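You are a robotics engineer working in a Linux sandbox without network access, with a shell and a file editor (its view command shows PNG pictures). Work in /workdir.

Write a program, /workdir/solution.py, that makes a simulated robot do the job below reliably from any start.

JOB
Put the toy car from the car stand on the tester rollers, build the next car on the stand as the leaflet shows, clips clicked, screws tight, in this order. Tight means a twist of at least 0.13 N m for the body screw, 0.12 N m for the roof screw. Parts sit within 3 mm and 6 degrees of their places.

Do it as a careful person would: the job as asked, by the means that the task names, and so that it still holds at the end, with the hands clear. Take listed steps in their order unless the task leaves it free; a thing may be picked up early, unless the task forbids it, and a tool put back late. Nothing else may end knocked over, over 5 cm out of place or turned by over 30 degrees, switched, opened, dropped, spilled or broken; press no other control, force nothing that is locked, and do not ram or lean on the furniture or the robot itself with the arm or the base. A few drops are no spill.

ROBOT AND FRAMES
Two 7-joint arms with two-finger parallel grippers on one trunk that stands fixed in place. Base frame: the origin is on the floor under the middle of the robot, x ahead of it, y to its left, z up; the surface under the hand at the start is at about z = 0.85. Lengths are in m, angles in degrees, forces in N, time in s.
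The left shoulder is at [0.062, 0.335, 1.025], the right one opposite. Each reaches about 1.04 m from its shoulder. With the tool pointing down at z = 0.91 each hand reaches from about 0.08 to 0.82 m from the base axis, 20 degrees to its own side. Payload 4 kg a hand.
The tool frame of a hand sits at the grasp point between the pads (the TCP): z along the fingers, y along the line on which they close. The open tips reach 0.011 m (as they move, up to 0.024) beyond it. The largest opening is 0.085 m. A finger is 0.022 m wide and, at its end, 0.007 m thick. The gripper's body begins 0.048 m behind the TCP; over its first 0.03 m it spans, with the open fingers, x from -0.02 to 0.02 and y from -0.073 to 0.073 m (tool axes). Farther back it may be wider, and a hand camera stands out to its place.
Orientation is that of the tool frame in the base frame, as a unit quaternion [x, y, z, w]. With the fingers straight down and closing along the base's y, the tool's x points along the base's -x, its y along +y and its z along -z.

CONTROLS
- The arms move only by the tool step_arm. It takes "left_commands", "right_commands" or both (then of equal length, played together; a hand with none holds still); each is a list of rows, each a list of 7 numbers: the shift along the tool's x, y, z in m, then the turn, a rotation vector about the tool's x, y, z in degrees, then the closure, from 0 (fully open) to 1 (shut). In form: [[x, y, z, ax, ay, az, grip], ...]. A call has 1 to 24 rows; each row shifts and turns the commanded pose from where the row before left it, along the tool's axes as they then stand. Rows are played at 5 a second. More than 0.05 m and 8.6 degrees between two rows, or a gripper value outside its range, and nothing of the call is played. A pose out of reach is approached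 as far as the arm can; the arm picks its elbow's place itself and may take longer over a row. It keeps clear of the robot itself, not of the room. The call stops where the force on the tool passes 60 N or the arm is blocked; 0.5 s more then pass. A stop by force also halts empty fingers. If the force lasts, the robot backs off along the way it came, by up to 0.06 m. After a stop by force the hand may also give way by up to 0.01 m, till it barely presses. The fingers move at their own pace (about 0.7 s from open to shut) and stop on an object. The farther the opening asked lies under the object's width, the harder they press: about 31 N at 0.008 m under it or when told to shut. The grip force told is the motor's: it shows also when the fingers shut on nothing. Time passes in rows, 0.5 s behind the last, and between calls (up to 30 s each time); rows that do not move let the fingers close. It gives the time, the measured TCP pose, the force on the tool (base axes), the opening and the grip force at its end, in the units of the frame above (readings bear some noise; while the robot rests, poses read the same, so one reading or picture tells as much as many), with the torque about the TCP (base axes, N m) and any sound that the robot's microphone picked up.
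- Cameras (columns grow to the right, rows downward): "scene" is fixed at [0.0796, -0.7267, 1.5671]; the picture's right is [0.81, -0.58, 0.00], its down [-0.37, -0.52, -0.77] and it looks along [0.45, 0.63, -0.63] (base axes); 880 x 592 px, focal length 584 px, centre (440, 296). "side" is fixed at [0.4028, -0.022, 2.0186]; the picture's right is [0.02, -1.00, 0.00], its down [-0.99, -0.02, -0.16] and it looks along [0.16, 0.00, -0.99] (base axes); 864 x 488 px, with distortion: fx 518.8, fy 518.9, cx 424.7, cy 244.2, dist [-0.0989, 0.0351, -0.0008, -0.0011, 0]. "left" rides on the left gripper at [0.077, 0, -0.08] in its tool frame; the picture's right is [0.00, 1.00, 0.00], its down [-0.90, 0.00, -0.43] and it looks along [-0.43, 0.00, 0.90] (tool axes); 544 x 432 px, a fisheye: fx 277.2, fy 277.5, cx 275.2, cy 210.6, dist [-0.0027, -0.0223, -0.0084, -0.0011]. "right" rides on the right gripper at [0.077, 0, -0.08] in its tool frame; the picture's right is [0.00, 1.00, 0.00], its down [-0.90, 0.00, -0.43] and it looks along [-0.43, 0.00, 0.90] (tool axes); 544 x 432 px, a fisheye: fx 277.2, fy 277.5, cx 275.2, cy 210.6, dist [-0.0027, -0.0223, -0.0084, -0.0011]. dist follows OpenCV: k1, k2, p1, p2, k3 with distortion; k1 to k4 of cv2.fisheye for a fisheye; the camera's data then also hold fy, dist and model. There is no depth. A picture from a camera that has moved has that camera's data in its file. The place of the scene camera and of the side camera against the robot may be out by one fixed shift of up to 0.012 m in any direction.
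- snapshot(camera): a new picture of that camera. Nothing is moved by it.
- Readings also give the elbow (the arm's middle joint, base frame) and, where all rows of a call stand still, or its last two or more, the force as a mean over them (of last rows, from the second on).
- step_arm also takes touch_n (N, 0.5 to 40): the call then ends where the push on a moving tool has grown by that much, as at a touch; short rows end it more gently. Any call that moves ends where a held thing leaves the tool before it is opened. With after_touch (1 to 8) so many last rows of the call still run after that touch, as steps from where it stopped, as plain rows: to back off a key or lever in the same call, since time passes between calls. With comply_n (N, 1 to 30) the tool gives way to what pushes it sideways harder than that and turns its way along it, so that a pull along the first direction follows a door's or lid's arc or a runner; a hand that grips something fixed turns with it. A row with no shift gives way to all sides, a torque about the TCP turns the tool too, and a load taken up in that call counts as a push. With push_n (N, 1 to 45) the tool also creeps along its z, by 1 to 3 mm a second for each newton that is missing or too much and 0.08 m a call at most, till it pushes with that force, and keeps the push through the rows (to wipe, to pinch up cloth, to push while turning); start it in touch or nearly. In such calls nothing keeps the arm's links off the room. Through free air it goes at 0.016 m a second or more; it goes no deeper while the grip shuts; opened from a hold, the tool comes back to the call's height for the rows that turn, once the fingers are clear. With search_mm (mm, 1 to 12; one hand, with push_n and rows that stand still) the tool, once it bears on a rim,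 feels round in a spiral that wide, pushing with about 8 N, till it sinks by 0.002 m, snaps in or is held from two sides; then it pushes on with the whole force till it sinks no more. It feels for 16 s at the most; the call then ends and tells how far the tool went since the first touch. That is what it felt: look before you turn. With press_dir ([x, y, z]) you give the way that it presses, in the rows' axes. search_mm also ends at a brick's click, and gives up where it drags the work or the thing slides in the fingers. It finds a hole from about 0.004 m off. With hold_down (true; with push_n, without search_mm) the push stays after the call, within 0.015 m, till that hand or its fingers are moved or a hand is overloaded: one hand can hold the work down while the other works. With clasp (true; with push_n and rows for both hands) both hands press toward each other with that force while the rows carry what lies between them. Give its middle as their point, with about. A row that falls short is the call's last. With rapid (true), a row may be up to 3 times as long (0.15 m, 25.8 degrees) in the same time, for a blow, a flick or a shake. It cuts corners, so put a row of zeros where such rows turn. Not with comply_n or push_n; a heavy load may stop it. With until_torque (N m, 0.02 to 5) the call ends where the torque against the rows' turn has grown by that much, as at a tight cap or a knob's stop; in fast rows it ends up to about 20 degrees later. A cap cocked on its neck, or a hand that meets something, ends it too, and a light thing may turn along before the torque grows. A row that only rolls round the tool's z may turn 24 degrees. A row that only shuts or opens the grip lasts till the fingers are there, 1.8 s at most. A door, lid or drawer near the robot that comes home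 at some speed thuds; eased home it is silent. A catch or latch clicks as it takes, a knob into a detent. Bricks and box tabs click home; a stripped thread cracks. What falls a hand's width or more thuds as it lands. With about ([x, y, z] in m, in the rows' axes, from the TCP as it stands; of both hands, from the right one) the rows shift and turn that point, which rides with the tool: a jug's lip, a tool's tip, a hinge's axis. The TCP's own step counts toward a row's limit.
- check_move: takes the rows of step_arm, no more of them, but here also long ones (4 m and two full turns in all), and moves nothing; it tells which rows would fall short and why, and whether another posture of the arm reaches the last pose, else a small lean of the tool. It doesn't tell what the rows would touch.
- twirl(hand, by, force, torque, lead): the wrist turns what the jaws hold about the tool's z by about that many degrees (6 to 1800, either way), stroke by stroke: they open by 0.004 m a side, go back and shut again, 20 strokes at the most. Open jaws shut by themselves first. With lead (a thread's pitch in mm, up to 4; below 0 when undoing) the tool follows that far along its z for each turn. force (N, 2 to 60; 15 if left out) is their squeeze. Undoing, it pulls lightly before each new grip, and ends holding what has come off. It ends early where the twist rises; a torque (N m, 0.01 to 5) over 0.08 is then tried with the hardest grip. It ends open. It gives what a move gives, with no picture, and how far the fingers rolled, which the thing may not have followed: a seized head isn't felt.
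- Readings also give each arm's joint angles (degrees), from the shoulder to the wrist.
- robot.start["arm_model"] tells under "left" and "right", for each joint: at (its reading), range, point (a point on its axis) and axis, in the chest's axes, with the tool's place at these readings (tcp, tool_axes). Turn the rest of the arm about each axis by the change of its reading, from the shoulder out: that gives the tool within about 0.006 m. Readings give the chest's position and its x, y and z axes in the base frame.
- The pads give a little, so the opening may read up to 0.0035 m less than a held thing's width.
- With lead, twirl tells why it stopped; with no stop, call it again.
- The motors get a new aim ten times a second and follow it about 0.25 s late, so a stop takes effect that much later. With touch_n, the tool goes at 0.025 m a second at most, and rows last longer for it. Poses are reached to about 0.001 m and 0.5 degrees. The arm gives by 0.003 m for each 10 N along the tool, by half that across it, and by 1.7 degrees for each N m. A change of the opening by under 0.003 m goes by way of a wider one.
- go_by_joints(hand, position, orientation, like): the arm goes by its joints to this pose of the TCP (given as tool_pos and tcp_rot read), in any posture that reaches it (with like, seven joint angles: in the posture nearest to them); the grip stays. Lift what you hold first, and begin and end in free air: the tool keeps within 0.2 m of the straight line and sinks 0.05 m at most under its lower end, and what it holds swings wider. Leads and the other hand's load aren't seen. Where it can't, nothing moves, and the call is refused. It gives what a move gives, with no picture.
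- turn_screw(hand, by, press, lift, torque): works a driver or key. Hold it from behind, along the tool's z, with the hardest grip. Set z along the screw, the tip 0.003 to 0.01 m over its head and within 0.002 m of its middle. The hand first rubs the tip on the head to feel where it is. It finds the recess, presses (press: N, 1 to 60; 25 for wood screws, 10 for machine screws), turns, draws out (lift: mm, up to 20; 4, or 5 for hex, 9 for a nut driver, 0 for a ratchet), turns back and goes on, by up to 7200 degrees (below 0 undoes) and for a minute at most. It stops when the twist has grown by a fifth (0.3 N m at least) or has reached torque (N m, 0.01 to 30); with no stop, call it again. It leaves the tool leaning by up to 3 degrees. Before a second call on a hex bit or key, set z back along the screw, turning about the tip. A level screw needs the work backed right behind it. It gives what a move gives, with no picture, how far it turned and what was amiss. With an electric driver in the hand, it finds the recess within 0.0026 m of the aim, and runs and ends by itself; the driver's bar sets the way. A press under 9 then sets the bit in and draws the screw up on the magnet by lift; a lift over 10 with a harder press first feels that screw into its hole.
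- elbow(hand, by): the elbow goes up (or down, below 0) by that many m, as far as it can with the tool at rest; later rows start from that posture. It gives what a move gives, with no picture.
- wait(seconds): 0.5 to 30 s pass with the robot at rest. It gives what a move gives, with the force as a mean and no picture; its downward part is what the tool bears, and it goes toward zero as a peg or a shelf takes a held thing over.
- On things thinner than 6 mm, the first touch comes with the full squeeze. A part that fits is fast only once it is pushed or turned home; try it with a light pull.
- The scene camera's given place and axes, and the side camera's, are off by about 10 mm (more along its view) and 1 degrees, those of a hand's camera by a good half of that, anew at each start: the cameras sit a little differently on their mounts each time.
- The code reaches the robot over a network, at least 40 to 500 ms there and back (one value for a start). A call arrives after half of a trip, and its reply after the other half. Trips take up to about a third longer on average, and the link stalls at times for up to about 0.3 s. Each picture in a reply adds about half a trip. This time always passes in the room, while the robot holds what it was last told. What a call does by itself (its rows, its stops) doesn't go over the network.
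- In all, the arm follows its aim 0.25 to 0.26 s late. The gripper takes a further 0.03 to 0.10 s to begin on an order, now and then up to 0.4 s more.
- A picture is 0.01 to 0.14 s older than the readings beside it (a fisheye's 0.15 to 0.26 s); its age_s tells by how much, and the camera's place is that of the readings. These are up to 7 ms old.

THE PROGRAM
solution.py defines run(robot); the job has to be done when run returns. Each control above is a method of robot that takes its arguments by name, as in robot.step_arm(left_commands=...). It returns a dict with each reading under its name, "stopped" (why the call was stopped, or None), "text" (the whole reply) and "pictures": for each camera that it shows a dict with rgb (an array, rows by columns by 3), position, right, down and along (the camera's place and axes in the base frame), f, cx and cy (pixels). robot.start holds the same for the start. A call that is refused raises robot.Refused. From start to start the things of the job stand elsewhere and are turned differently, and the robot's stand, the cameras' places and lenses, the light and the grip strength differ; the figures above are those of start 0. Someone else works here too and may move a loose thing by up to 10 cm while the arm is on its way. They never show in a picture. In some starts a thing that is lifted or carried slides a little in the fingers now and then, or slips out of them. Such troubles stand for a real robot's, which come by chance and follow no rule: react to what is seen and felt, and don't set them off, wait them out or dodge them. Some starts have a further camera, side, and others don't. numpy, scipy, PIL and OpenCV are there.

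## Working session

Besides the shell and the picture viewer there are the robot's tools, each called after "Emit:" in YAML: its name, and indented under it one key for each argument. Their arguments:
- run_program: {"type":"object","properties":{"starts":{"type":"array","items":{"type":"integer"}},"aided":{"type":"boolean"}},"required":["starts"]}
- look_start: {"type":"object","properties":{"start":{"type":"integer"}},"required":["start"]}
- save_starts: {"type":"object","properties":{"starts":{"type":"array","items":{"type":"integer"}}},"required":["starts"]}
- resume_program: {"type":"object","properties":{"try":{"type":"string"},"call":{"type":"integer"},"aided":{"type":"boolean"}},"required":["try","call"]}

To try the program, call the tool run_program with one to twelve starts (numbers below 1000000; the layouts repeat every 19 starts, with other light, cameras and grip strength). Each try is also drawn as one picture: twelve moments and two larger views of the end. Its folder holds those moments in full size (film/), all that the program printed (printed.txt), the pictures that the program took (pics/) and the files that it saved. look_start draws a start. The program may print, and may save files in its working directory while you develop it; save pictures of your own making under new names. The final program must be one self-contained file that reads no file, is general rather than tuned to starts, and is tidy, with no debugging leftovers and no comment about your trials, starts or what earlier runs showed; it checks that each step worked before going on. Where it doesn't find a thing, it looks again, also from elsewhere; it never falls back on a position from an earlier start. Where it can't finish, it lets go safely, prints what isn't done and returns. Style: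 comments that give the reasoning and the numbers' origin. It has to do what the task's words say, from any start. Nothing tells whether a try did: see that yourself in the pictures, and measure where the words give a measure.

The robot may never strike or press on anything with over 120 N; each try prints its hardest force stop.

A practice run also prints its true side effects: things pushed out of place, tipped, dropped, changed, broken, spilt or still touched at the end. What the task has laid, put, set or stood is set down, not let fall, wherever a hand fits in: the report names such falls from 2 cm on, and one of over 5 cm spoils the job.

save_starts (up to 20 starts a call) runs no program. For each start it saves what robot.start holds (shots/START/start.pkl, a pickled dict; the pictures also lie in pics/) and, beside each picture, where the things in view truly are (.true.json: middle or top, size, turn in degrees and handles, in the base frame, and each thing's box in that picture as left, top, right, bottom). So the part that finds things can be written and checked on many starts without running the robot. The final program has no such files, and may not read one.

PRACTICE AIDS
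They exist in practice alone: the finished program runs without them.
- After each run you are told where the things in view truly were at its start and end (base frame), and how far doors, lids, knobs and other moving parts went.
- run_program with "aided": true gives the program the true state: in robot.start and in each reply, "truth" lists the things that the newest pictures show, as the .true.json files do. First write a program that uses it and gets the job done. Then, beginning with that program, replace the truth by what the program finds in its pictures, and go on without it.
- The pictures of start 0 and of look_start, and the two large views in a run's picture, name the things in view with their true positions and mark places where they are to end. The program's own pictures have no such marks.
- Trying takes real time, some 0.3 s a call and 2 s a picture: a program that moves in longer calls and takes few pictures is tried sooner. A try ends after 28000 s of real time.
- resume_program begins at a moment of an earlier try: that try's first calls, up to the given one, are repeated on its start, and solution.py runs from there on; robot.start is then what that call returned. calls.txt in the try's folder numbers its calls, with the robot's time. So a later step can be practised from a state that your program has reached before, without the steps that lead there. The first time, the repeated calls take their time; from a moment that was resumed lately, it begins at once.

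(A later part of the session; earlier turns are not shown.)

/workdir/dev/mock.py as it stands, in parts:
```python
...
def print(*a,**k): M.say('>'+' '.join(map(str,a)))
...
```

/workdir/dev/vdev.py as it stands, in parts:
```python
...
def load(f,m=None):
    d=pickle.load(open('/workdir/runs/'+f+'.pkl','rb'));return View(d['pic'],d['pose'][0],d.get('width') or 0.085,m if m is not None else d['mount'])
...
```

Emit:
run_program:
  starts: [82,83,84,85,86,87,88,89]

```text
start 82: the program ran to its end; ended at 1313 s after 461 calls; force stops 0; side effects: none; picture: runs/024_start82/film.png
truly, at the start (base frame, m): toy car middle [0.687, 0.292, 0.915], turned -35.0 degrees; tester rollers top [0.885, -0.015, 0.899], turned -90.0 degrees; chassis middle [0.449, 0.085, 0.878], turned 0.0 degrees; ballast weight middle [0.378, 0.043, 0.858], turned 155.0 degrees; body shell middle [0.541, -0.215, 0.88], turned 0.0 degrees; front axle middle [0.539, -0.01, 0.878], turned 0.0 degrees; motor axle middle [0.539, -0.075, 0.879], turned 0.0 degrees; dashboard middle [0.435, -0.074, 0.871], turned -97.0 degrees; horn unit middle [0.367, 0.142, 0.858], turned -56.0 degrees; bucket seat middle [0.42, -0.168, 0.871], turned -66.0 degrees; bucket seat middle [0.382, -0.085, 0.867], turned -134.0 degrees; roof panel middle [0.449, -0.272, 0.869], turned 0.0 degrees; body screw middle [0.596, 0.103, 0.864], turned 112.0 degrees; body screw middle [0.561, 0.352, 0.864], turned 65.0 degrees; roof screw middle [0.37, 0.082, 0.864], turned 18.0 degrees; motor axle right wheel middle [0.502, -0.071, 0.873], turned to 0.0 degrees (shut 0.0, open 360.0)
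truly, at the end (base frame, m): toy car middle [0.885, -0.016, 0.934], turned -90.0 degrees; tester rollers top [0.885, -0.015, 0.899], turned -90.0 degrees; chassis middle [0.687, 0.292, 0.902], turned -35.0 degrees; ballast weight middle [0.67, 0.268, 0.9], turned 14.0 degrees; body shell middle [0.688, 0.292, 0.916], turned -35.0 degrees; front axle middle [0.659, 0.252, 0.902], turned 146.0 degrees; motor axle middle [0.714, 0.33, 0.903], turned -35.0 degrees; dashboard middle [0.681, 0.284, 0.91], turned -35.0 degrees; horn unit middle [0.687, 0.293, 0.901], turned -35.0 degrees; bucket seat middle [0.709, 0.3, 0.91], turned -35.0 degrees; bucket seat middle [0.687, 0.315, 0.91], turned -35.0 degrees; roof panel middle [0.698, 0.307, 0.941], turned -36.0 degrees; body screw middle [0.725, 0.346, 0.925], turned 30.0 degrees; body screw middle [0.67, 0.268, 0.925], turned 141.0 degrees; roof screw middle [0.701, 0.312, 0.942], turned -150.0 degrees; lot card middle [0.495, -0.505, 0.85], turned -86.0 degrees
truly, parts that move: motor axle right wheel turns from 0 (shut) to 360 (open) degrees: 0 at the start, -1.6 to 0.1 on the way, -0.5 at the end; front right wheel turns from 0 (shut) to 360 (open) degrees: -0 at the start, -0 to -0 on the way, -0 at the end; front axle right wheel turns from 0 (shut) to 360 (open) degrees: 0 at the start, -0.6 to 0 on the way, -0.4 at the end; direction switch slides from -5 (shut) to 5 (open) mm: -5 at the start, -5 to -5 on the way, -5 at the end; motor axle left wheel turns from 0 (shut) to 360 (open) degrees: -0 at the start, -0 to 0.3 on the way, 0.1 at the end; front axle left wheel turns from 0 (shut) to 360 (open) degrees: -0 at the start, -0.5 to -0 on the way, -0.5 at the end; top drawer slides from 0 (shut) to 380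 (open) mm: 0 at the start, 0 to 0 on the way, 0 at the end
all done

start 83: the program ran to its end; ended at 1442 s after 461 calls; force stops 0; side effects: none; picture: runs/024_start83/film.png
truly, at the start (base frame, m): toy car middle [0.587, 0.142, 0.915], turned -35.0 degrees; tester rollers top [0.785, -0.165, 0.899], turned -90.0 degrees; chassis middle [0.319, 0.048, 0.875], turned 145.0 degrees; ballast weight middle [0.472, 0.181, 0.858], turned -53.0 degrees; body shell middle [0.441, -0.365, 0.88], turned 0.0 degrees; front axle middle [0.439, -0.16, 0.878], turned 0.0 degrees; motor axle middle [0.439, -0.225, 0.879], turned 0.0 degrees; dashboard middle [0.273, -0.311, 0.867], turned 129.0 degrees; horn unit middle [0.27, -0.25, 0.858], turned 178.0 degrees; bucket seat middle [0.402, -0.091, 0.871], turned 122.0 degrees; bucket seat middle [0.262, -0.133, 0.867], turned 1.0 degrees; roof panel middle [0.349, -0.423, 0.869], turned 0.0 degrees; body screw middle [0.27, -0.174, 0.864], turned -36.0 degrees; body screw middle [0.361, -0.084, 0.868], turned 57.0 degrees; roof screw middle [0.348, -0.147, 0.868], turned 12.0 degrees; direction switch middle [0.615, -0.315, 1.039], slid to -0.005 (shut -0.005, open 0.005)
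truly, at the end (base frame, m): toy car middle [0.785, -0.165, 0.934], turned -90.0 degrees; tester rollers top [0.785, -0.165, 0.899], turned -90.0 degrees; chassis middle [0.587, 0.142, 0.902], turned -34.0 degrees; ballast weight middle [0.57, 0.118, 0.9], turned -165.0 degrees; body shell middle [0.588, 0.142, 0.916], turned -35.0 degrees; front axle middle [0.56, 0.102, 0.902], turned -34.0 degrees; motor axle middle [0.614, 0.181, 0.903], turned -34.0 degrees; dashboard middle [0.581, 0.134, 0.91], turned -34.0 degrees; horn unit middle [0.588, 0.143, 0.901], turned -35.0 degrees; bucket seat middle [0.609, 0.15, 0.91], turned -35.0 degrees; bucket seat middle [0.587, 0.166, 0.91], turned -34.0 degrees; roof panel middle [0.598, 0.157, 0.941], turned -35.0 degrees; body screw middle [0.571, 0.118, 0.925], turned 120.0 degrees; body screw middle [0.624, 0.196, 0.925], turned 173.0 degrees; roof screw middle [0.602, 0.162, 0.942], turned -154.0 degrees; car roof middle [0.432, 0.711, 0.933], turned -90.0 degrees
truly, parts that move: direction switch slides from -5 (shut) to 5 (open) mm: -5 at the start, -5 to -5 on the way, -5 at the end; rear right wheel turns from 0 (shut) to 360 (open) degrees: -0 at the start, -0 to -0 on the way, -0 at the end; front right wheel turns from 0 (shut) to 360 (open) degrees: -0 at the start, -0 to -0 on the way, -0 at the end; front axle left wheel turns from 0 (shut) to 360 (open) degrees: 0 at the start, -0.5 to 0.5 on the way, -0.5 at the end; front axle right wheel turns from 0 (shut) to 360 (open) degrees: 0 at the start, -0.1 to 40.4 on the way, 40.4 at the end; motor axle right wheel turns from 0 (shut) to 360 (open) degrees: 0 at the start, 0 to 15.7 on the way, 14.8 at the end; motor axle left wheel turns from 0 (shut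) to 360 (open) degrees: -0 at the start, -0.5 to 1.3 on the way, -0.5 at the end; top drawer slides from 0 (shut) to 380 (open) mm: 0 at the start, 0 to 0 on the way, 0 at the end
all done

start 84: the program ran to its end; ended at 1656 s after 616 calls; force stops 0; side effects: none; picture: runs/024_start84/film.png
truly, at the start (base frame, m): toy car middle [0.687, 0.292, 0.915], turned -35.0 degrees; tester rollers top [0.885, -0.015, 0.899], turned -90.0 degrees; chassis middle [0.449, 0.085, 0.878], turned 0.0 degrees; ballast weight middle [0.542, 0.359, 0.858], turned -44.0 degrees; body shell middle [0.541, -0.215, 0.88], turned 0.0 degrees; front axle middle [0.539, -0.01, 0.878], turned 0.0 degrees; motor axle middle [0.539, -0.075, 0.879], turned 0.0 degrees; dashboard middle [0.372, -0.155, 0.867], turned 47.0 degrees; horn unit middle [0.476, -0.099, 0.862], turned 77.0 degrees; bucket seat middle [0.474, -0.037, 0.871], turned 1.0 degrees; bucket seat middle [0.379, -0.259, 0.867], turned 173.0 degrees; roof panel middle [0.449, -0.272, 0.869], turned 0.0 degrees; body screw middle [0.363, 0.049, 0.864], turned -106.0 degrees; body screw middle [0.54, 0.183, 0.865], turned 110.0 degrees; roof screw middle [0.598, -0.038, 0.864], turned 62.0 degrees; motor axle right wheel middle [0.502, -0.071, 0.873], turned to 0.0 degrees (shut 0.0, open 360.0)
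truly, at the end (base frame, m): toy car middle [0.885, -0.017, 0.934], turned -90.0 degrees; tester rollers top [0.885, -0.015, 0.899], turned -90.0 degrees; chassis middle [0.688, 0.293, 0.902], turned -35.0 degrees; ballast weight middle [0.672, 0.268, 0.9], turned -179.0 degrees; body shell middle [0.689, 0.292, 0.916], turned -35.0 degrees; front axle middle [0.661, 0.252, 0.902], turned 146.0 degrees; motor axle middle [0.715, 0.331, 0.903], turned -34.0 degrees; dashboard middle [0.683, 0.284, 0.91], turned -34.0 degrees; horn unit middle [0.689, 0.293, 0.901], turned 146.0 degrees; bucket seat middle [0.688, 0.316, 0.91], turned -34.0 degrees; bucket seat middle [0.71, 0.301, 0.91], turned -35.0 degrees; roof panel middle [0.699, 0.307, 0.941], turned -35.0 degrees; body screw middle [0.672, 0.268, 0.925], turned 32.0 degrees; body screw middle [0.726, 0.347, 0.925], turned 24.0 degrees; roof screw middle [0.703, 0.312, 0.942], turned -111.0 degrees; lot card middle [0.495, -0.505, 0.85], turned -86.0 degrees
truly, parts that move: motor axle right wheel turns from 0 (shut) to 360 (open) degrees: 0 at the start, -0.1 to 3.1 on the way, -0 at the end; front right wheel turns from 0 (shut) to 360 (open) degrees: -0 at the start, -0 to -0 on the way, -0 at the end; front axle right wheel turns from 0 (shut) to 360 (open) degrees: 0 at the start, -1.7 to 0 on the way, -1.6 at the end; direction switch slides from -5 (shut) to 5 (open) mm: -5 at the start, -5 to -5 on the way, -5 at the end; motor axle left wheel turns from 0 (shut) to 360 (open) degrees: -0 at the start, -0.1 to 1.5 on the way, 0.9 at the end; front axle left wheel turns from 0 (shut) to 360 (open) degrees: 0 at the start, -1.7 to 0 on the way, -1.6 at the end; top drawer slides from 0 (shut) to 380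 (open) mm: 0 at the start, 0 to 0 on the way, 0 at the end; stop button slides from 0 (shut) to 3 (open) mm: -0 at the start, -0 to -0 on the way, -0 at the end
roof: it did not go in
all done

start 85: the program ran to its end; ended at 1353 s after 501 calls; force stops 0; side effects: none; picture: runs/024_start85/film.png
truly, at the start (base frame, m): toy car middle [0.637, 0.142, 0.915], turned -35.0 degrees; tester rollers top [0.835, -0.165, 0.899], turned -90.0 degrees; chassis middle [0.399, -0.065, 0.878], turned 0.0 degrees; ballast weight middle [0.458, 0.2, 0.858], turned 84.0 degrees; body shell middle [0.491, -0.365, 0.88], turned 0.0 degrees; front axle middle [0.489, -0.16, 0.878], turned 0.0 degrees; motor axle middle [0.489, -0.225, 0.879], turned 0.0 degrees; dashboard middle [0.451, -0.487, 0.867], turned -64.0 degrees; horn unit middle [0.419, -0.193, 0.862], turned -86.0 degrees; bucket seat middle [0.33, -0.452, 0.867], turned -16.0 degrees; bucket seat middle [0.319, -0.108, 0.867], turned -41.0 degrees; roof panel middle [0.399, -0.423, 0.869], turned 0.0 degrees; body screw middle [0.359, -0.224, 0.868], turned -25.0 degrees; body screw middle [0.53, -0.095, 0.868], turned 162.0 degrees; roof screw middle [0.533, 0.01, 0.868], turned -133.0 degrees; front right wheel middle [0.579, 0.123, 0.897], turned to -0.0 degrees (shut 0.0, open 360.0)
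truly, at the end (base frame, m): toy car middle [0.835, -0.163, 0.934], turned -90.0 degrees; tester rollers top [0.835, -0.165, 0.899], turned -90.0 degrees; chassis middle [0.637, 0.142, 0.902], turned -35.0 degrees; body shell middle [0.637, 0.142, 0.916], turned -35.0 degrees; front axle middle [0.609, 0.102, 0.902], turned 145.0 degrees; motor axle middle [0.664, 0.181, 0.903], turned -35.0 degrees; dashboard middle [0.631, 0.134, 0.91], turned -35.0 degrees; horn unit middle [0.638, 0.143, 0.901], turned -35.0 degrees; bucket seat middle [0.637, 0.166, 0.91], turned -35.0 degrees; bucket seat middle [0.659, 0.15, 0.91], turned -35.0 degrees; roof panel middle [0.648, 0.156, 0.941], turned -35.0 degrees; body screw middle [0.621, 0.118, 0.925], turned 133.0 degrees; body screw middle [0.675, 0.196, 0.925], turned -117.0 degrees; roof screw middle [0.651, 0.162, 0.942], turned 31.0 degrees; front left wheel middle [0.423, 0.675, 0.878], turned to 0.1 degrees (shut 0.0, open 360.0); car roof middle [0.482, 0.711, 0.933], turned -90.0 degrees
truly, parts that move: front right wheel turns from 0 (shut) to 360 (open) degrees: -0 at the start, -0 to -0 on the way, -0 at the end; rear right wheel turns from 0 (shut) to 360 (open) degrees: -0 at the start, -0 to -0 on the way, -0 at the end; front axle right wheel turns from 0 (shut) to 360 (open) degrees: 0 at the start, -0.5 to 0.1 on the way, -0.5 at the end; front axle left wheel turns from 0 (shut) to 360 (open) degrees: 0 at the start, -0.8 to 0 on the way, -0.5 at the end; front left wheel turns from 0 (shut) to 360 (open) degrees: 0.1 at the start, 0.1 to 0.1 on the way, 0.1 at the end; motor axle right wheel turns from 0 (shut) to 360 (open) degrees: 0 at the start, 0 to 9.2 on the way, 9.2 at the end; direction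 switch slides from -5 (shut) to 5 (open) mm: -5 at the start, -5 to -5 on the way, -5 at the end; motor axle left wheel turns from 0 (shut) to 360 (open) degrees: -0 at the start, -0 to 1.3 on the way, 0.1 at the end
all done

start 86: the program ran to its end; ended at 1451 s after 479 calls; force stops 0; side effects: none; picture: runs/024_start86/film.png
truly, at the start (base frame, m): toy car middle [0.637, 0.292, 0.915], turned -35.0 degrees; tester rollers top [0.835, -0.015, 0.899], turned -90.0 degrees; chassis middle [0.399, 0.085, 0.878], turned 0.0 degrees; ballast weight middle [0.41, -0.119, 0.862], turned 65.0 degrees; body shell middle [0.491, -0.215, 0.88], turned 0.0 degrees; front axle middle [0.489, -0.01, 0.878], turned 0.0 degrees; motor axle middle [0.489, -0.075, 0.879], turned 0.0 degrees; dashboard middle [0.332, -0.286, 0.867], turned 73.0 degrees; horn unit middle [0.394, -0.043, 0.862], turned -51.0 degrees; bucket seat middle [0.319, -0.087, 0.867], turned -62.0 degrees; bucket seat middle [0.324, -0.18, 0.867], turned -28.0 degrees; roof panel middle [0.399, -0.273, 0.869], turned 0.0 degrees; body screw middle [0.493, 0.278, 0.864], turned -23.0 degrees; body screw middle [0.523, 0.054, 0.868], turned 85.0 degrees; roof screw middle [0.328, 0.119, 0.864], turned 10.0 degrees; motor axle right wheel middle [0.452, -0.071, 0.873], turned to 0.0 degrees (shut 0.0, open 360.0)
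truly, at the end (base frame, m): toy car middle [0.835, -0.016, 0.934], turned -90.0 degrees; tester rollers top [0.835, -0.015, 0.899], turned -90.0 degrees; chassis middle [0.637, 0.292, 0.902], turned -35.0 degrees; ballast weight middle [0.62, 0.267, 0.9], turned -17.0 degrees; body shell middle [0.638, 0.292, 0.916], turned -35.0 degrees; front axle middle [0.609, 0.252, 0.902], turned 146.0 degrees; motor axle middle [0.664, 0.331, 0.903], turned -35.0 degrees; dashboard middle [0.631, 0.284, 0.91], turned -34.0 degrees; horn unit middle [0.637, 0.293, 0.901], turned -35.0 degrees; bucket seat middle [0.637, 0.316, 0.91], turned -35.0 degrees; roof panel middle [0.648, 0.307, 0.941], turned -35.0 degrees; body screw middle [0.62, 0.268, 0.925], turned 82.0 degrees; body screw middle [0.675, 0.346, 0.925], turned 134.0 degrees; roof screw middle [0.651, 0.312, 0.942], turned 165.0 degrees; lot card middle [0.445, -0.505, 0.85], turned -86.0 degrees; bench scale tare button middle [0.599, -0.59, 0.869], slid to -0.0 (shut 0.0, open 0.002)
truly, parts that move: motor axle right wheel turns from 0 (shut) to 360 (open) degrees: 0 at the start, 0 to 151.4 on the way, 151.4 at the end; front right wheel turns from 0 (shut) to 360 (open) degrees: -0 at the start, -0 to -0 on the way, -0 at the end; front axle right wheel turns from 0 (shut) to 360 (open) degrees: 0 at the start, 0 to 0 on the way, -0 at the end; motor axle left wheel turns from 0 (shut) to 360 (open) degrees: 0 at the start, 0 to 0.4 on the way, 0.2 at the end; front axle left wheel turns from 0 (shut) to 360 (open) degrees: 0 at the start, -0.1 to 0 on the way, -0.1 at the end; direction switch slides from -5 (shut) to 5 (open) mm: -5 at the start, -5 to -5 on the way, -5 at the end; top drawer slides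 from 0 (shut) to 380 (open) mm: 0 at the start, 0 to 0 on the way, 0 at the end; bench scale tare button slides from 0 (shut) to 2 (open) mm: -0 at the start, -0 to -0 on the way, -0 at the end
all done

start 87: the program ran to its end; ended at 1256 s after 457 calls; force stops 0; side effects: none; picture: runs/024_start87/film.png
truly, at the start (base frame, m): toy car middle [0.587, 0.292, 0.915], turned -35.0 degrees; tester rollers top [0.785, -0.015, 0.899], turned -90.0 degrees; chassis middle [0.299, 0.078, 0.876], turned -12.0 degrees; ballast weight middle [0.478, 0.032, 0.862], turned 47.0 degrees; body shell middle [0.441, -0.215, 0.88], turned 0.0 degrees; front axle middle [0.439, -0.01, 0.878], turned 0.0 degrees; motor axle middle [0.439, -0.075, 0.879], turned 0.0 degrees; dashboard middle [0.275, -0.151, 0.867], turned -179.0 degrees; horn unit middle [0.35, -0.215, 0.862], turned -49.0 degrees; bucket seat middle [0.282, -0.218, 0.867], turned 76.0 degrees; bucket seat middle [0.356, -0.335, 0.867], turned 15.0 degrees; roof panel middle [0.349, -0.273, 0.869], turned 0.0 degrees; body screw middle [0.434, 0.021, 0.868], turned -40.0 degrees; body screw middle [0.445, 0.246, 0.864], turned -146.0 degrees; roof screw middle [0.346, 0.228, 0.864], turned -37.0 degrees; direction switch middle [0.615, -0.165, 1.039], slid to -0.005 (shut -0.005, open 0.005)
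truly, at the end (base frame, m): toy car middle [0.785, -0.016, 0.934], turned -90.0 degrees; tester rollers top [0.785, -0.015, 0.899], turned -90.0 degrees; chassis middle [0.587, 0.292, 0.902], turned -35.0 degrees; ballast weight middle [0.57, 0.268, 0.9], turned 135.0 degrees; body shell middle [0.586, 0.291, 0.916], turned -36.0 degrees; front axle middle [0.559, 0.252, 0.902], turned 144.0 degrees; motor axle middle [0.614, 0.33, 0.903], turned -34.0 degrees; dashboard middle [0.581, 0.283, 0.91], turned -35.0 degrees; horn unit middle [0.587, 0.292, 0.901], turned 145.0 degrees; bucket seat middle [0.609, 0.299, 0.91], turned -35.0 degrees; bucket seat middle [0.587, 0.315, 0.91], turned -35.0 degrees; roof panel middle [0.597, 0.305, 0.941], turned -35.0 degrees; body screw middle [0.624, 0.345, 0.925], turned 101.0 degrees; body screw middle [0.57, 0.268, 0.925], turned -37.0 degrees; roof screw middle [0.6, 0.311, 0.942], turned 123.0 degrees; lot card middle [0.395, -0.505, 0.85], turned -86.0 degrees
truly, parts that move: direction switch slides from -5 (shut) to 5 (open) mm: -5 at the start, -5 to -5 on the way, -5 at the end; front right wheel turns from 0 (shut) to 360 (open) degrees: -0 at the start, -0 to -0 on the way, -0 at the end; front axle right wheel turns from 0 (shut) to 360 (open) degrees: 0 at the start, -0.6 to 0 on the way, -0.6 at the end; front axle left wheel turns from 0 (shut) to 360 (open) degrees: 0 at the start, -0.6 to 0 on the way, -0 at the end; motor axle right wheel turns from 0 (shut) to 360 (open) degrees: 0 at the start, -0.2 to 1.2 on the way, 1.2 at the end; motor axle left wheel turns from 0 (shut) to 360 (open) degrees: 0 at the start, -0.2 to 0.8 on the way, 0.8 at the end; top drawer slides from 0 (shut) to 380 (open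) mm: 0 at the start, 0 to 0 on the way, 0 at the end
all done

start 88: the program ran to its end; ended at 1239 s after 461 calls; force stops 0; side effects: none; picture: runs/024_start88/film.png
truly, at the start (base frame, m): toy car middle [0.637, 0.142, 0.915], turned -35.0 degrees; tester rollers top [0.835, -0.165, 0.899], turned -90.0 degrees; chassis middle [0.399, -0.065, 0.878], turned 0.0 degrees; ballast weight middle [0.321, -0.032, 0.858], turned 32.0 degrees; body shell middle [0.491, -0.365, 0.88], turned 0.0 degrees; front axle middle [0.489, -0.16, 0.878], turned 0.0 degrees; motor axle middle [0.489, -0.225, 0.879], turned 0.0 degrees; dashboard middle [0.318, -0.406, 0.867], turned -64.0 degrees; horn unit middle [0.329, -0.255, 0.858], turned 75.0 degrees; bucket seat middle [0.514, -0.013, 0.871], turned 92.0 degrees; bucket seat middle [0.331, -0.203, 0.867], turned 34.0 degrees; roof panel middle [0.399, -0.423, 0.869], turned 0.0 degrees; body screw middle [0.499, 0.089, 0.864], turned 127.0 degrees; body screw middle [0.463, 0.014, 0.868], turned -88.0 degrees; roof screw middle [0.52, 0.171, 0.864], turned 69.0 degrees; motor axle right wheel middle [0.452, -0.221, 0.873], turned to 0.0 degrees (shut 0.0, open 360.0)
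truly, at the end (base frame, m): toy car middle [0.835, -0.164, 0.934], turned -90.0 degrees; tester rollers top [0.835, -0.165, 0.899], turned -90.0 degrees; chassis middle [0.637, 0.142, 0.902], turned -35.0 degrees; ballast weight middle [0.62, 0.118, 0.9], turned -57.0 degrees; body shell middle [0.638, 0.142, 0.916], turned -35.0 degrees; front axle middle [0.609, 0.102, 0.902], turned 145.0 degrees; motor axle middle [0.664, 0.181, 0.903], turned -35.0 degrees; dashboard middle [0.631, 0.133, 0.91], turned -35.0 degrees; bucket seat middle [0.659, 0.15, 0.91], turned -34.0 degrees; roof panel middle [0.648, 0.157, 0.941], turned -35.0 degrees; body screw middle [0.62, 0.118, 0.925], turned -111.0 degrees; body screw middle [0.675, 0.196, 0.925], turned -31.0 degrees; roof screw middle [0.651, 0.162, 0.942], turned -101.0 degrees; front left wheel middle [0.423, 0.675, 0.878], turned to 0.1 degrees (shut 0.0, open 360.0); car roof middle [0.482, 0.711, 0.933], turned -90.0 degrees; toy car middle [0.469, 0.711, 0.904], turned -90.0 degrees
truly, parts that move: motor axle right wheel turns from 0 (shut) to 360 (open) degrees: 0 at the start, 0 to 14.1 on the way, 13.7 at the end; rear right wheel turns from 0 (shut) to 360 (open) degrees: -0 at the start, -0 to -0 on the way, -0 at the end; front right wheel turns from 0 (shut) to 360 (open) degrees: -0 at the start, -0 to -0 on the way, -0 at the end; front axle right wheel turns from 0 (shut) to 360 (open) degrees: 0 at the start, -1.1 to 0 on the way, -1.1 at the end; front axle left wheel turns from 0 (shut) to 360 (open) degrees: 0 at the start, -0.8 to 0.2 on the way, -0.2 at the end; front left wheel turns from 0 (shut) to 360 (open) degrees: 0.1 at the start, 0.1 to 0.1 on the way, 0.1 at the end; direction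 switch slides from -5 (shut) to 5 (open) mm: -5 at the start, -5 to -5 on the way, -5 at the end; motor axle left wheel turns from 0 (shut) to 360 (open) degrees: -0 at the start, -0 to 1 on the way, 0.4 at the end
all done

start 89: the program ran to its end; ended at 1416 s after 458 calls; force stops 0; side effects: none; picture: runs/024_start89/film.png
truly, at the start (base frame, m): toy car middle [0.637, 0.292, 0.915], turned -35.0 degrees; tester rollers top [0.835, -0.015, 0.899], turned -90.0 degrees; chassis middle [0.399, 0.085, 0.878], turned 0.0 degrees; ballast weight middle [0.437, 0.295, 0.858], turned 51.0 degrees; body shell middle [0.491, -0.215, 0.88], turned 0.0 degrees; front axle middle [0.489, -0.01, 0.878], turned 0.0 degrees; motor axle middle [0.489, -0.075, 0.879], turned 0.0 degrees; dashboard middle [0.315, -0.279, 0.867], turned -92.0 degrees; horn unit middle [0.337, -0.07, 0.858], turned 85.0 degrees; bucket seat middle [0.379, -0.195, 0.871], turned -22.0 degrees; bucket seat middle [0.313, -0.194, 0.867], turned -21.0 degrees; roof panel middle [0.399, -0.273, 0.869], turned 0.0 degrees; body screw middle [0.383, -0.034, 0.868], turned 23.0 degrees; body screw middle [0.532, 0.108, 0.868], turned -113.0 degrees; roof screw middle [0.315, -0.017, 0.864], turned -36.0 degrees; motor axle right wheel middle [0.452, -0.071, 0.873], turned to 0.0 degrees (shut 0.0, open 360.0)
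truly, at the end (base frame, m): toy car middle [0.835, -0.015, 0.934], turned -90.0 degrees; tester rollers top [0.835, -0.015, 0.899], turned -90.0 degrees; chassis middle [0.637, 0.292, 0.902], turned -35.0 degrees; ballast weight middle [0.62, 0.269, 0.9], turned -74.0 degrees; body shell middle [0.637, 0.292, 0.916], turned -36.0 degrees; front axle middle [0.609, 0.252, 0.902], turned 145.0 degrees; motor axle middle [0.664, 0.331, 0.903], turned -35.0 degrees; dashboard middle [0.631, 0.284, 0.91], turned -35.0 degrees; horn unit middle [0.637, 0.293, 0.901], turned 145.0 degrees; bucket seat middle [0.637, 0.316, 0.91], turned -35.0 degrees; bucket seat middle [0.659, 0.3, 0.91], turned -35.0 degrees; roof panel middle [0.647, 0.306, 0.941], turned -35.0 degrees; body screw middle [0.62, 0.268, 0.925], turned 169.0 degrees; body screw middle [0.675, 0.346, 0.925], turned -30.0 degrees; roof screw middle [0.651, 0.312, 0.942], turned 173.0 degrees; lot card middle [0.445, -0.505, 0.85], turned -86.0 degrees
truly, parts that move: motor axle right wheel turns from 0 (shut) to 360 (open) degrees: 0 at the start, 0 to 30.8 on the way, 30.8 at the end; front right wheel turns from 0 (shut) to 360 (open) degrees: -0 at the start, -0 to -0 on the way, -0 at the end; front axle right wheel turns from 0 (shut) to 360 (open) degrees: 0 at the start, -0.4 to 0.1 on the way, -0.4 at the end; motor axle left wheel turns from 0 (shut) to 360 (open) degrees: 0 at the start, 0 to 1.8 on the way, 1.8 at the end; front axle left wheel turns from 0 (shut) to 360 (open) degrees: 0 at the start, -0.6 to 0.1 on the way, -0.6 at the end; direction switch slides from -5 (shut) to 5 (open) mm: -5 at the start, -5 to -5 on the way, -5 at the end; top drawer slides from 0 (shut) to 380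 (open) mm: 0 at the start, 0 to 0 on the way, 0 at the end
all done
```

```bash
cd /workdir && ls runs/024_start84 && ls runs/024_start84/pics | tail -60 | tr '\n' ' '; echo; head -3 runs/024_start84/calls.txt | cut -c1-300; wc -l runs/024_start84/calls.txt; for s in 82 83 84 85 86 87 88 89; do echo "S$s twirl: $(grep -c twirl runs/024_start$s/calls.txt)"; done; grep -n twirl runs/024_start84/calls.txt | cut -c1-260
```

```text
calls.txt
film
film.png
pics
printed.txt
solution.py
405_left.json 405_left.png 407_left.json 407_left.png 419_left.json 419_left.png 423_left.json 423_left.png 425_left.json 425_left.png 433_left.json 433_left.png 440_left.json 440_left.png 464_left.json 464_left.png 468_right.json 468_right.png 471_right.json 471_right.png 474_right.json 474_right.png 483_right.json 483_right.png 498_right.json 498_right.png 525_right.json 525_right.png 550_right.json 550_right.png 585_left.json 585_left.png 588_left.json 588_left.png 591_right.json 591_right.png 593_right.json 593_right.png 595_right.json 595_right.png 598_right.json 598_right.png 607_right.json 607_right.png 615_right.json 615_right.png 618_left.json 618_left.png 621_left.json 621_left.png 623_left.json 623_left.png 631_left.json 631_left.png 638_left.json 638_left.png 665_left.json 665_left.png 672_left.json 672_left.png 
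1 4.2 s step_arm
2 7.0 s step_arm
3 7.1 s snapshot
616 runs/024_start84/calls.txt
S82 twirl: 3
S83 twirl: 3
S84 twirl: 3
S85 twirl: 3
S86 twirl: 3
S87 twirl: 3
S88 twirl: 3
S89 twirl: 3
332:332 844.6 s twirl
411:411 1110.5 s twirl
604:604 1636.0 s twirl
```

View /workdir/runs/024_start84/film.png

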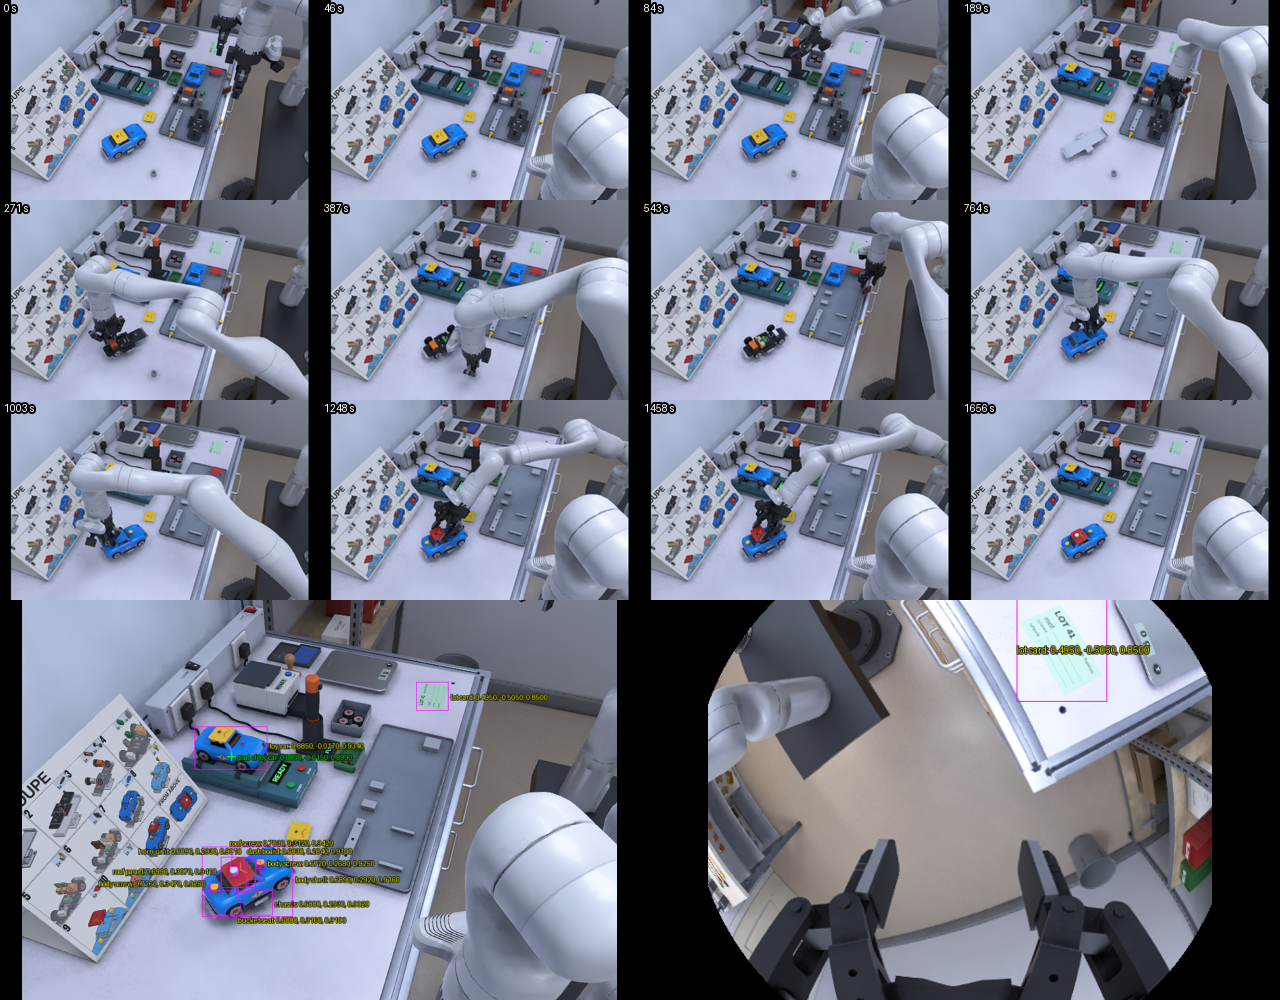

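```bash
cd /workdir && cat runs/024_start84/pics/483_right.json | head -c 700; echo; sed -n 425,520p runs/024_start84/calls.txt | awk '{printf "%s:%s:%s ",$1,$2,substr($4,1,4)}'; python3 - <<'E'
import cv2,numpy as np,json
ims=[]
for n in (474,483,498,525,550,598,607,615):
    im=cv2.imread(f'/workdir/runs/024_start84/pics/{n}_right.png');im=cv2.resize(im[60:300,140:410],None,fx=1.6,fy=1.6,interpolation=cv2.INTER_CUBIC)
    cv2.putText(im,str(n),(3,16),0,.6,(0,0,255),2);ims.append(im)
    j=json.load(open(f'/workdir/runs/024_start84/pics/{n}_right.json'));print();print(n,j['position'],j['along'],j['right'],end='')
cv2.imwrite('/workdir/dev/a.png',np.vstack([np.hstack(ims[:4]),np.hstack(ims[4:])]))
E
```

```text
{"position": [0.6922, 0.2972, 1.0827], "right": [0.7915, -0.6112, 0.0034], "down": [-0.5751, -0.7466, -0.3345], "along": [0.2069, 0.2628, -0.9424], "f": 277.2, "cx": 275.2, "cy": 210.6, "fy": 277.5, "dist": [-0.0027, -0.0223, -0.0084, -0.0011], "model": "fisheye", "age_s": 0.225}
425:1145.0:step 426:1147.6:step 427:1149.6:step 428:1151.2:step 429:1153.0:step 430:1158.4:step 431:1160.3:step 432:1160.4:snap 433:1163.1:step 434:1165.7:step 435:1168.3:step 436:1171.9:step 437:1175.1:step 438:1175.9:step 439:1178.5:step 440:1181.0:step 441:1183.6:step 442:1187.2:step 443:1190.5:step 444:1191.3:step 445:1193.1:step 446:1193.2:snap 447:1195.8:step 448:1198.4:step 449:1201.0:step 450:1205.0:step 451:1208.2:step 452:1208.9:step 453:1211.5:step 454:1214.1:step 455:1216.7:step 456:1220.2:step 457:1223.4:step 458:1224.2:step 459:1226.8:step 460:1229.4:step 461:1232.0:step 462:1235.7:step 463:1238.9:step 464:1239.8:step 465:1242.4:step 466:1245.0:step 467:1247.6:step 468:1251.4:step 469:1254.6:step 470:1255.4:step 471:1257.2:step 472:1257.2:snap 473:1259.9:step 474:1262.5:step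 475:1266.1:step 476:1269.3:step 477:1270.1:step 478:1272.7:step 479:1275.2:step 480:1279.0:step 481:1282.2:step 482:1283.0:step 483:1285.6:step 484:1288.2:step 485:1290.7:step 486:1294.5:step 487:1297.7:step 488:1298.5:step 489:1301.0:step 490:1303.6:step 491:1306.2:step 492:1310.2:step 493:1313.4:step 494:1314.3:step 495:1316.0:step 496:1316.1:snap 497:1318.8:step 498:1321.4:step 499:1324.0:step 500:1327.8:step 501:1331.0:step 502:1331.8:step 503:1334.4:step 504:1337.0:step 505:1339.5:step 506:1342.9:step 507:1343.8:step 508:1346.4:step 509:1349.0:step 510:1351.5:step 511:1355.3:step 512:1358.5:step 513:1359.3:step 514:1361.9:step 515:1364.5:step 516:1367.0:step 517:1370.8:step 518:1374.0:step 519:1374.8:step 520:1376.6:step 
474 [0.4482, -0.2717, 1.0248] [0.0236, 0.2442, -0.9695] [0.9995, 0.0131, 0.0275]
483 [0.6922, 0.2972, 1.0827] [0.2069, 0.2628, -0.9424] [0.7915, -0.6112, 0.0034]
498 [0.6946, 0.2976, 1.0827] [0.2057, 0.2657, -0.9419] [0.796, -0.6052, 0.0032]
525 [0.6959, 0.2944, 1.0812] [0.1947, 0.2712, -0.9426] [0.8127, -0.5827, 0.0002]
550 [0.6939, 0.2969, 1.0809] [0.2021, 0.2674, -0.9422] [0.8002, -0.5997, 0.0015]
598 [0.4489, -0.2874, 1.0185] [-0.0072, 0.332, -0.9432] [0.9999, 0.0148, -0.0024]
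607 [0.6936, 0.2946, 1.0865] [0.202, 0.2679, -0.942] [0.8012, -0.5983, 0.0016]
615 [0.6925, 0.2944, 1.108] [0.1938, 0.2668, -0.9441] [0.8005, -0.5993, -0.0051]
```

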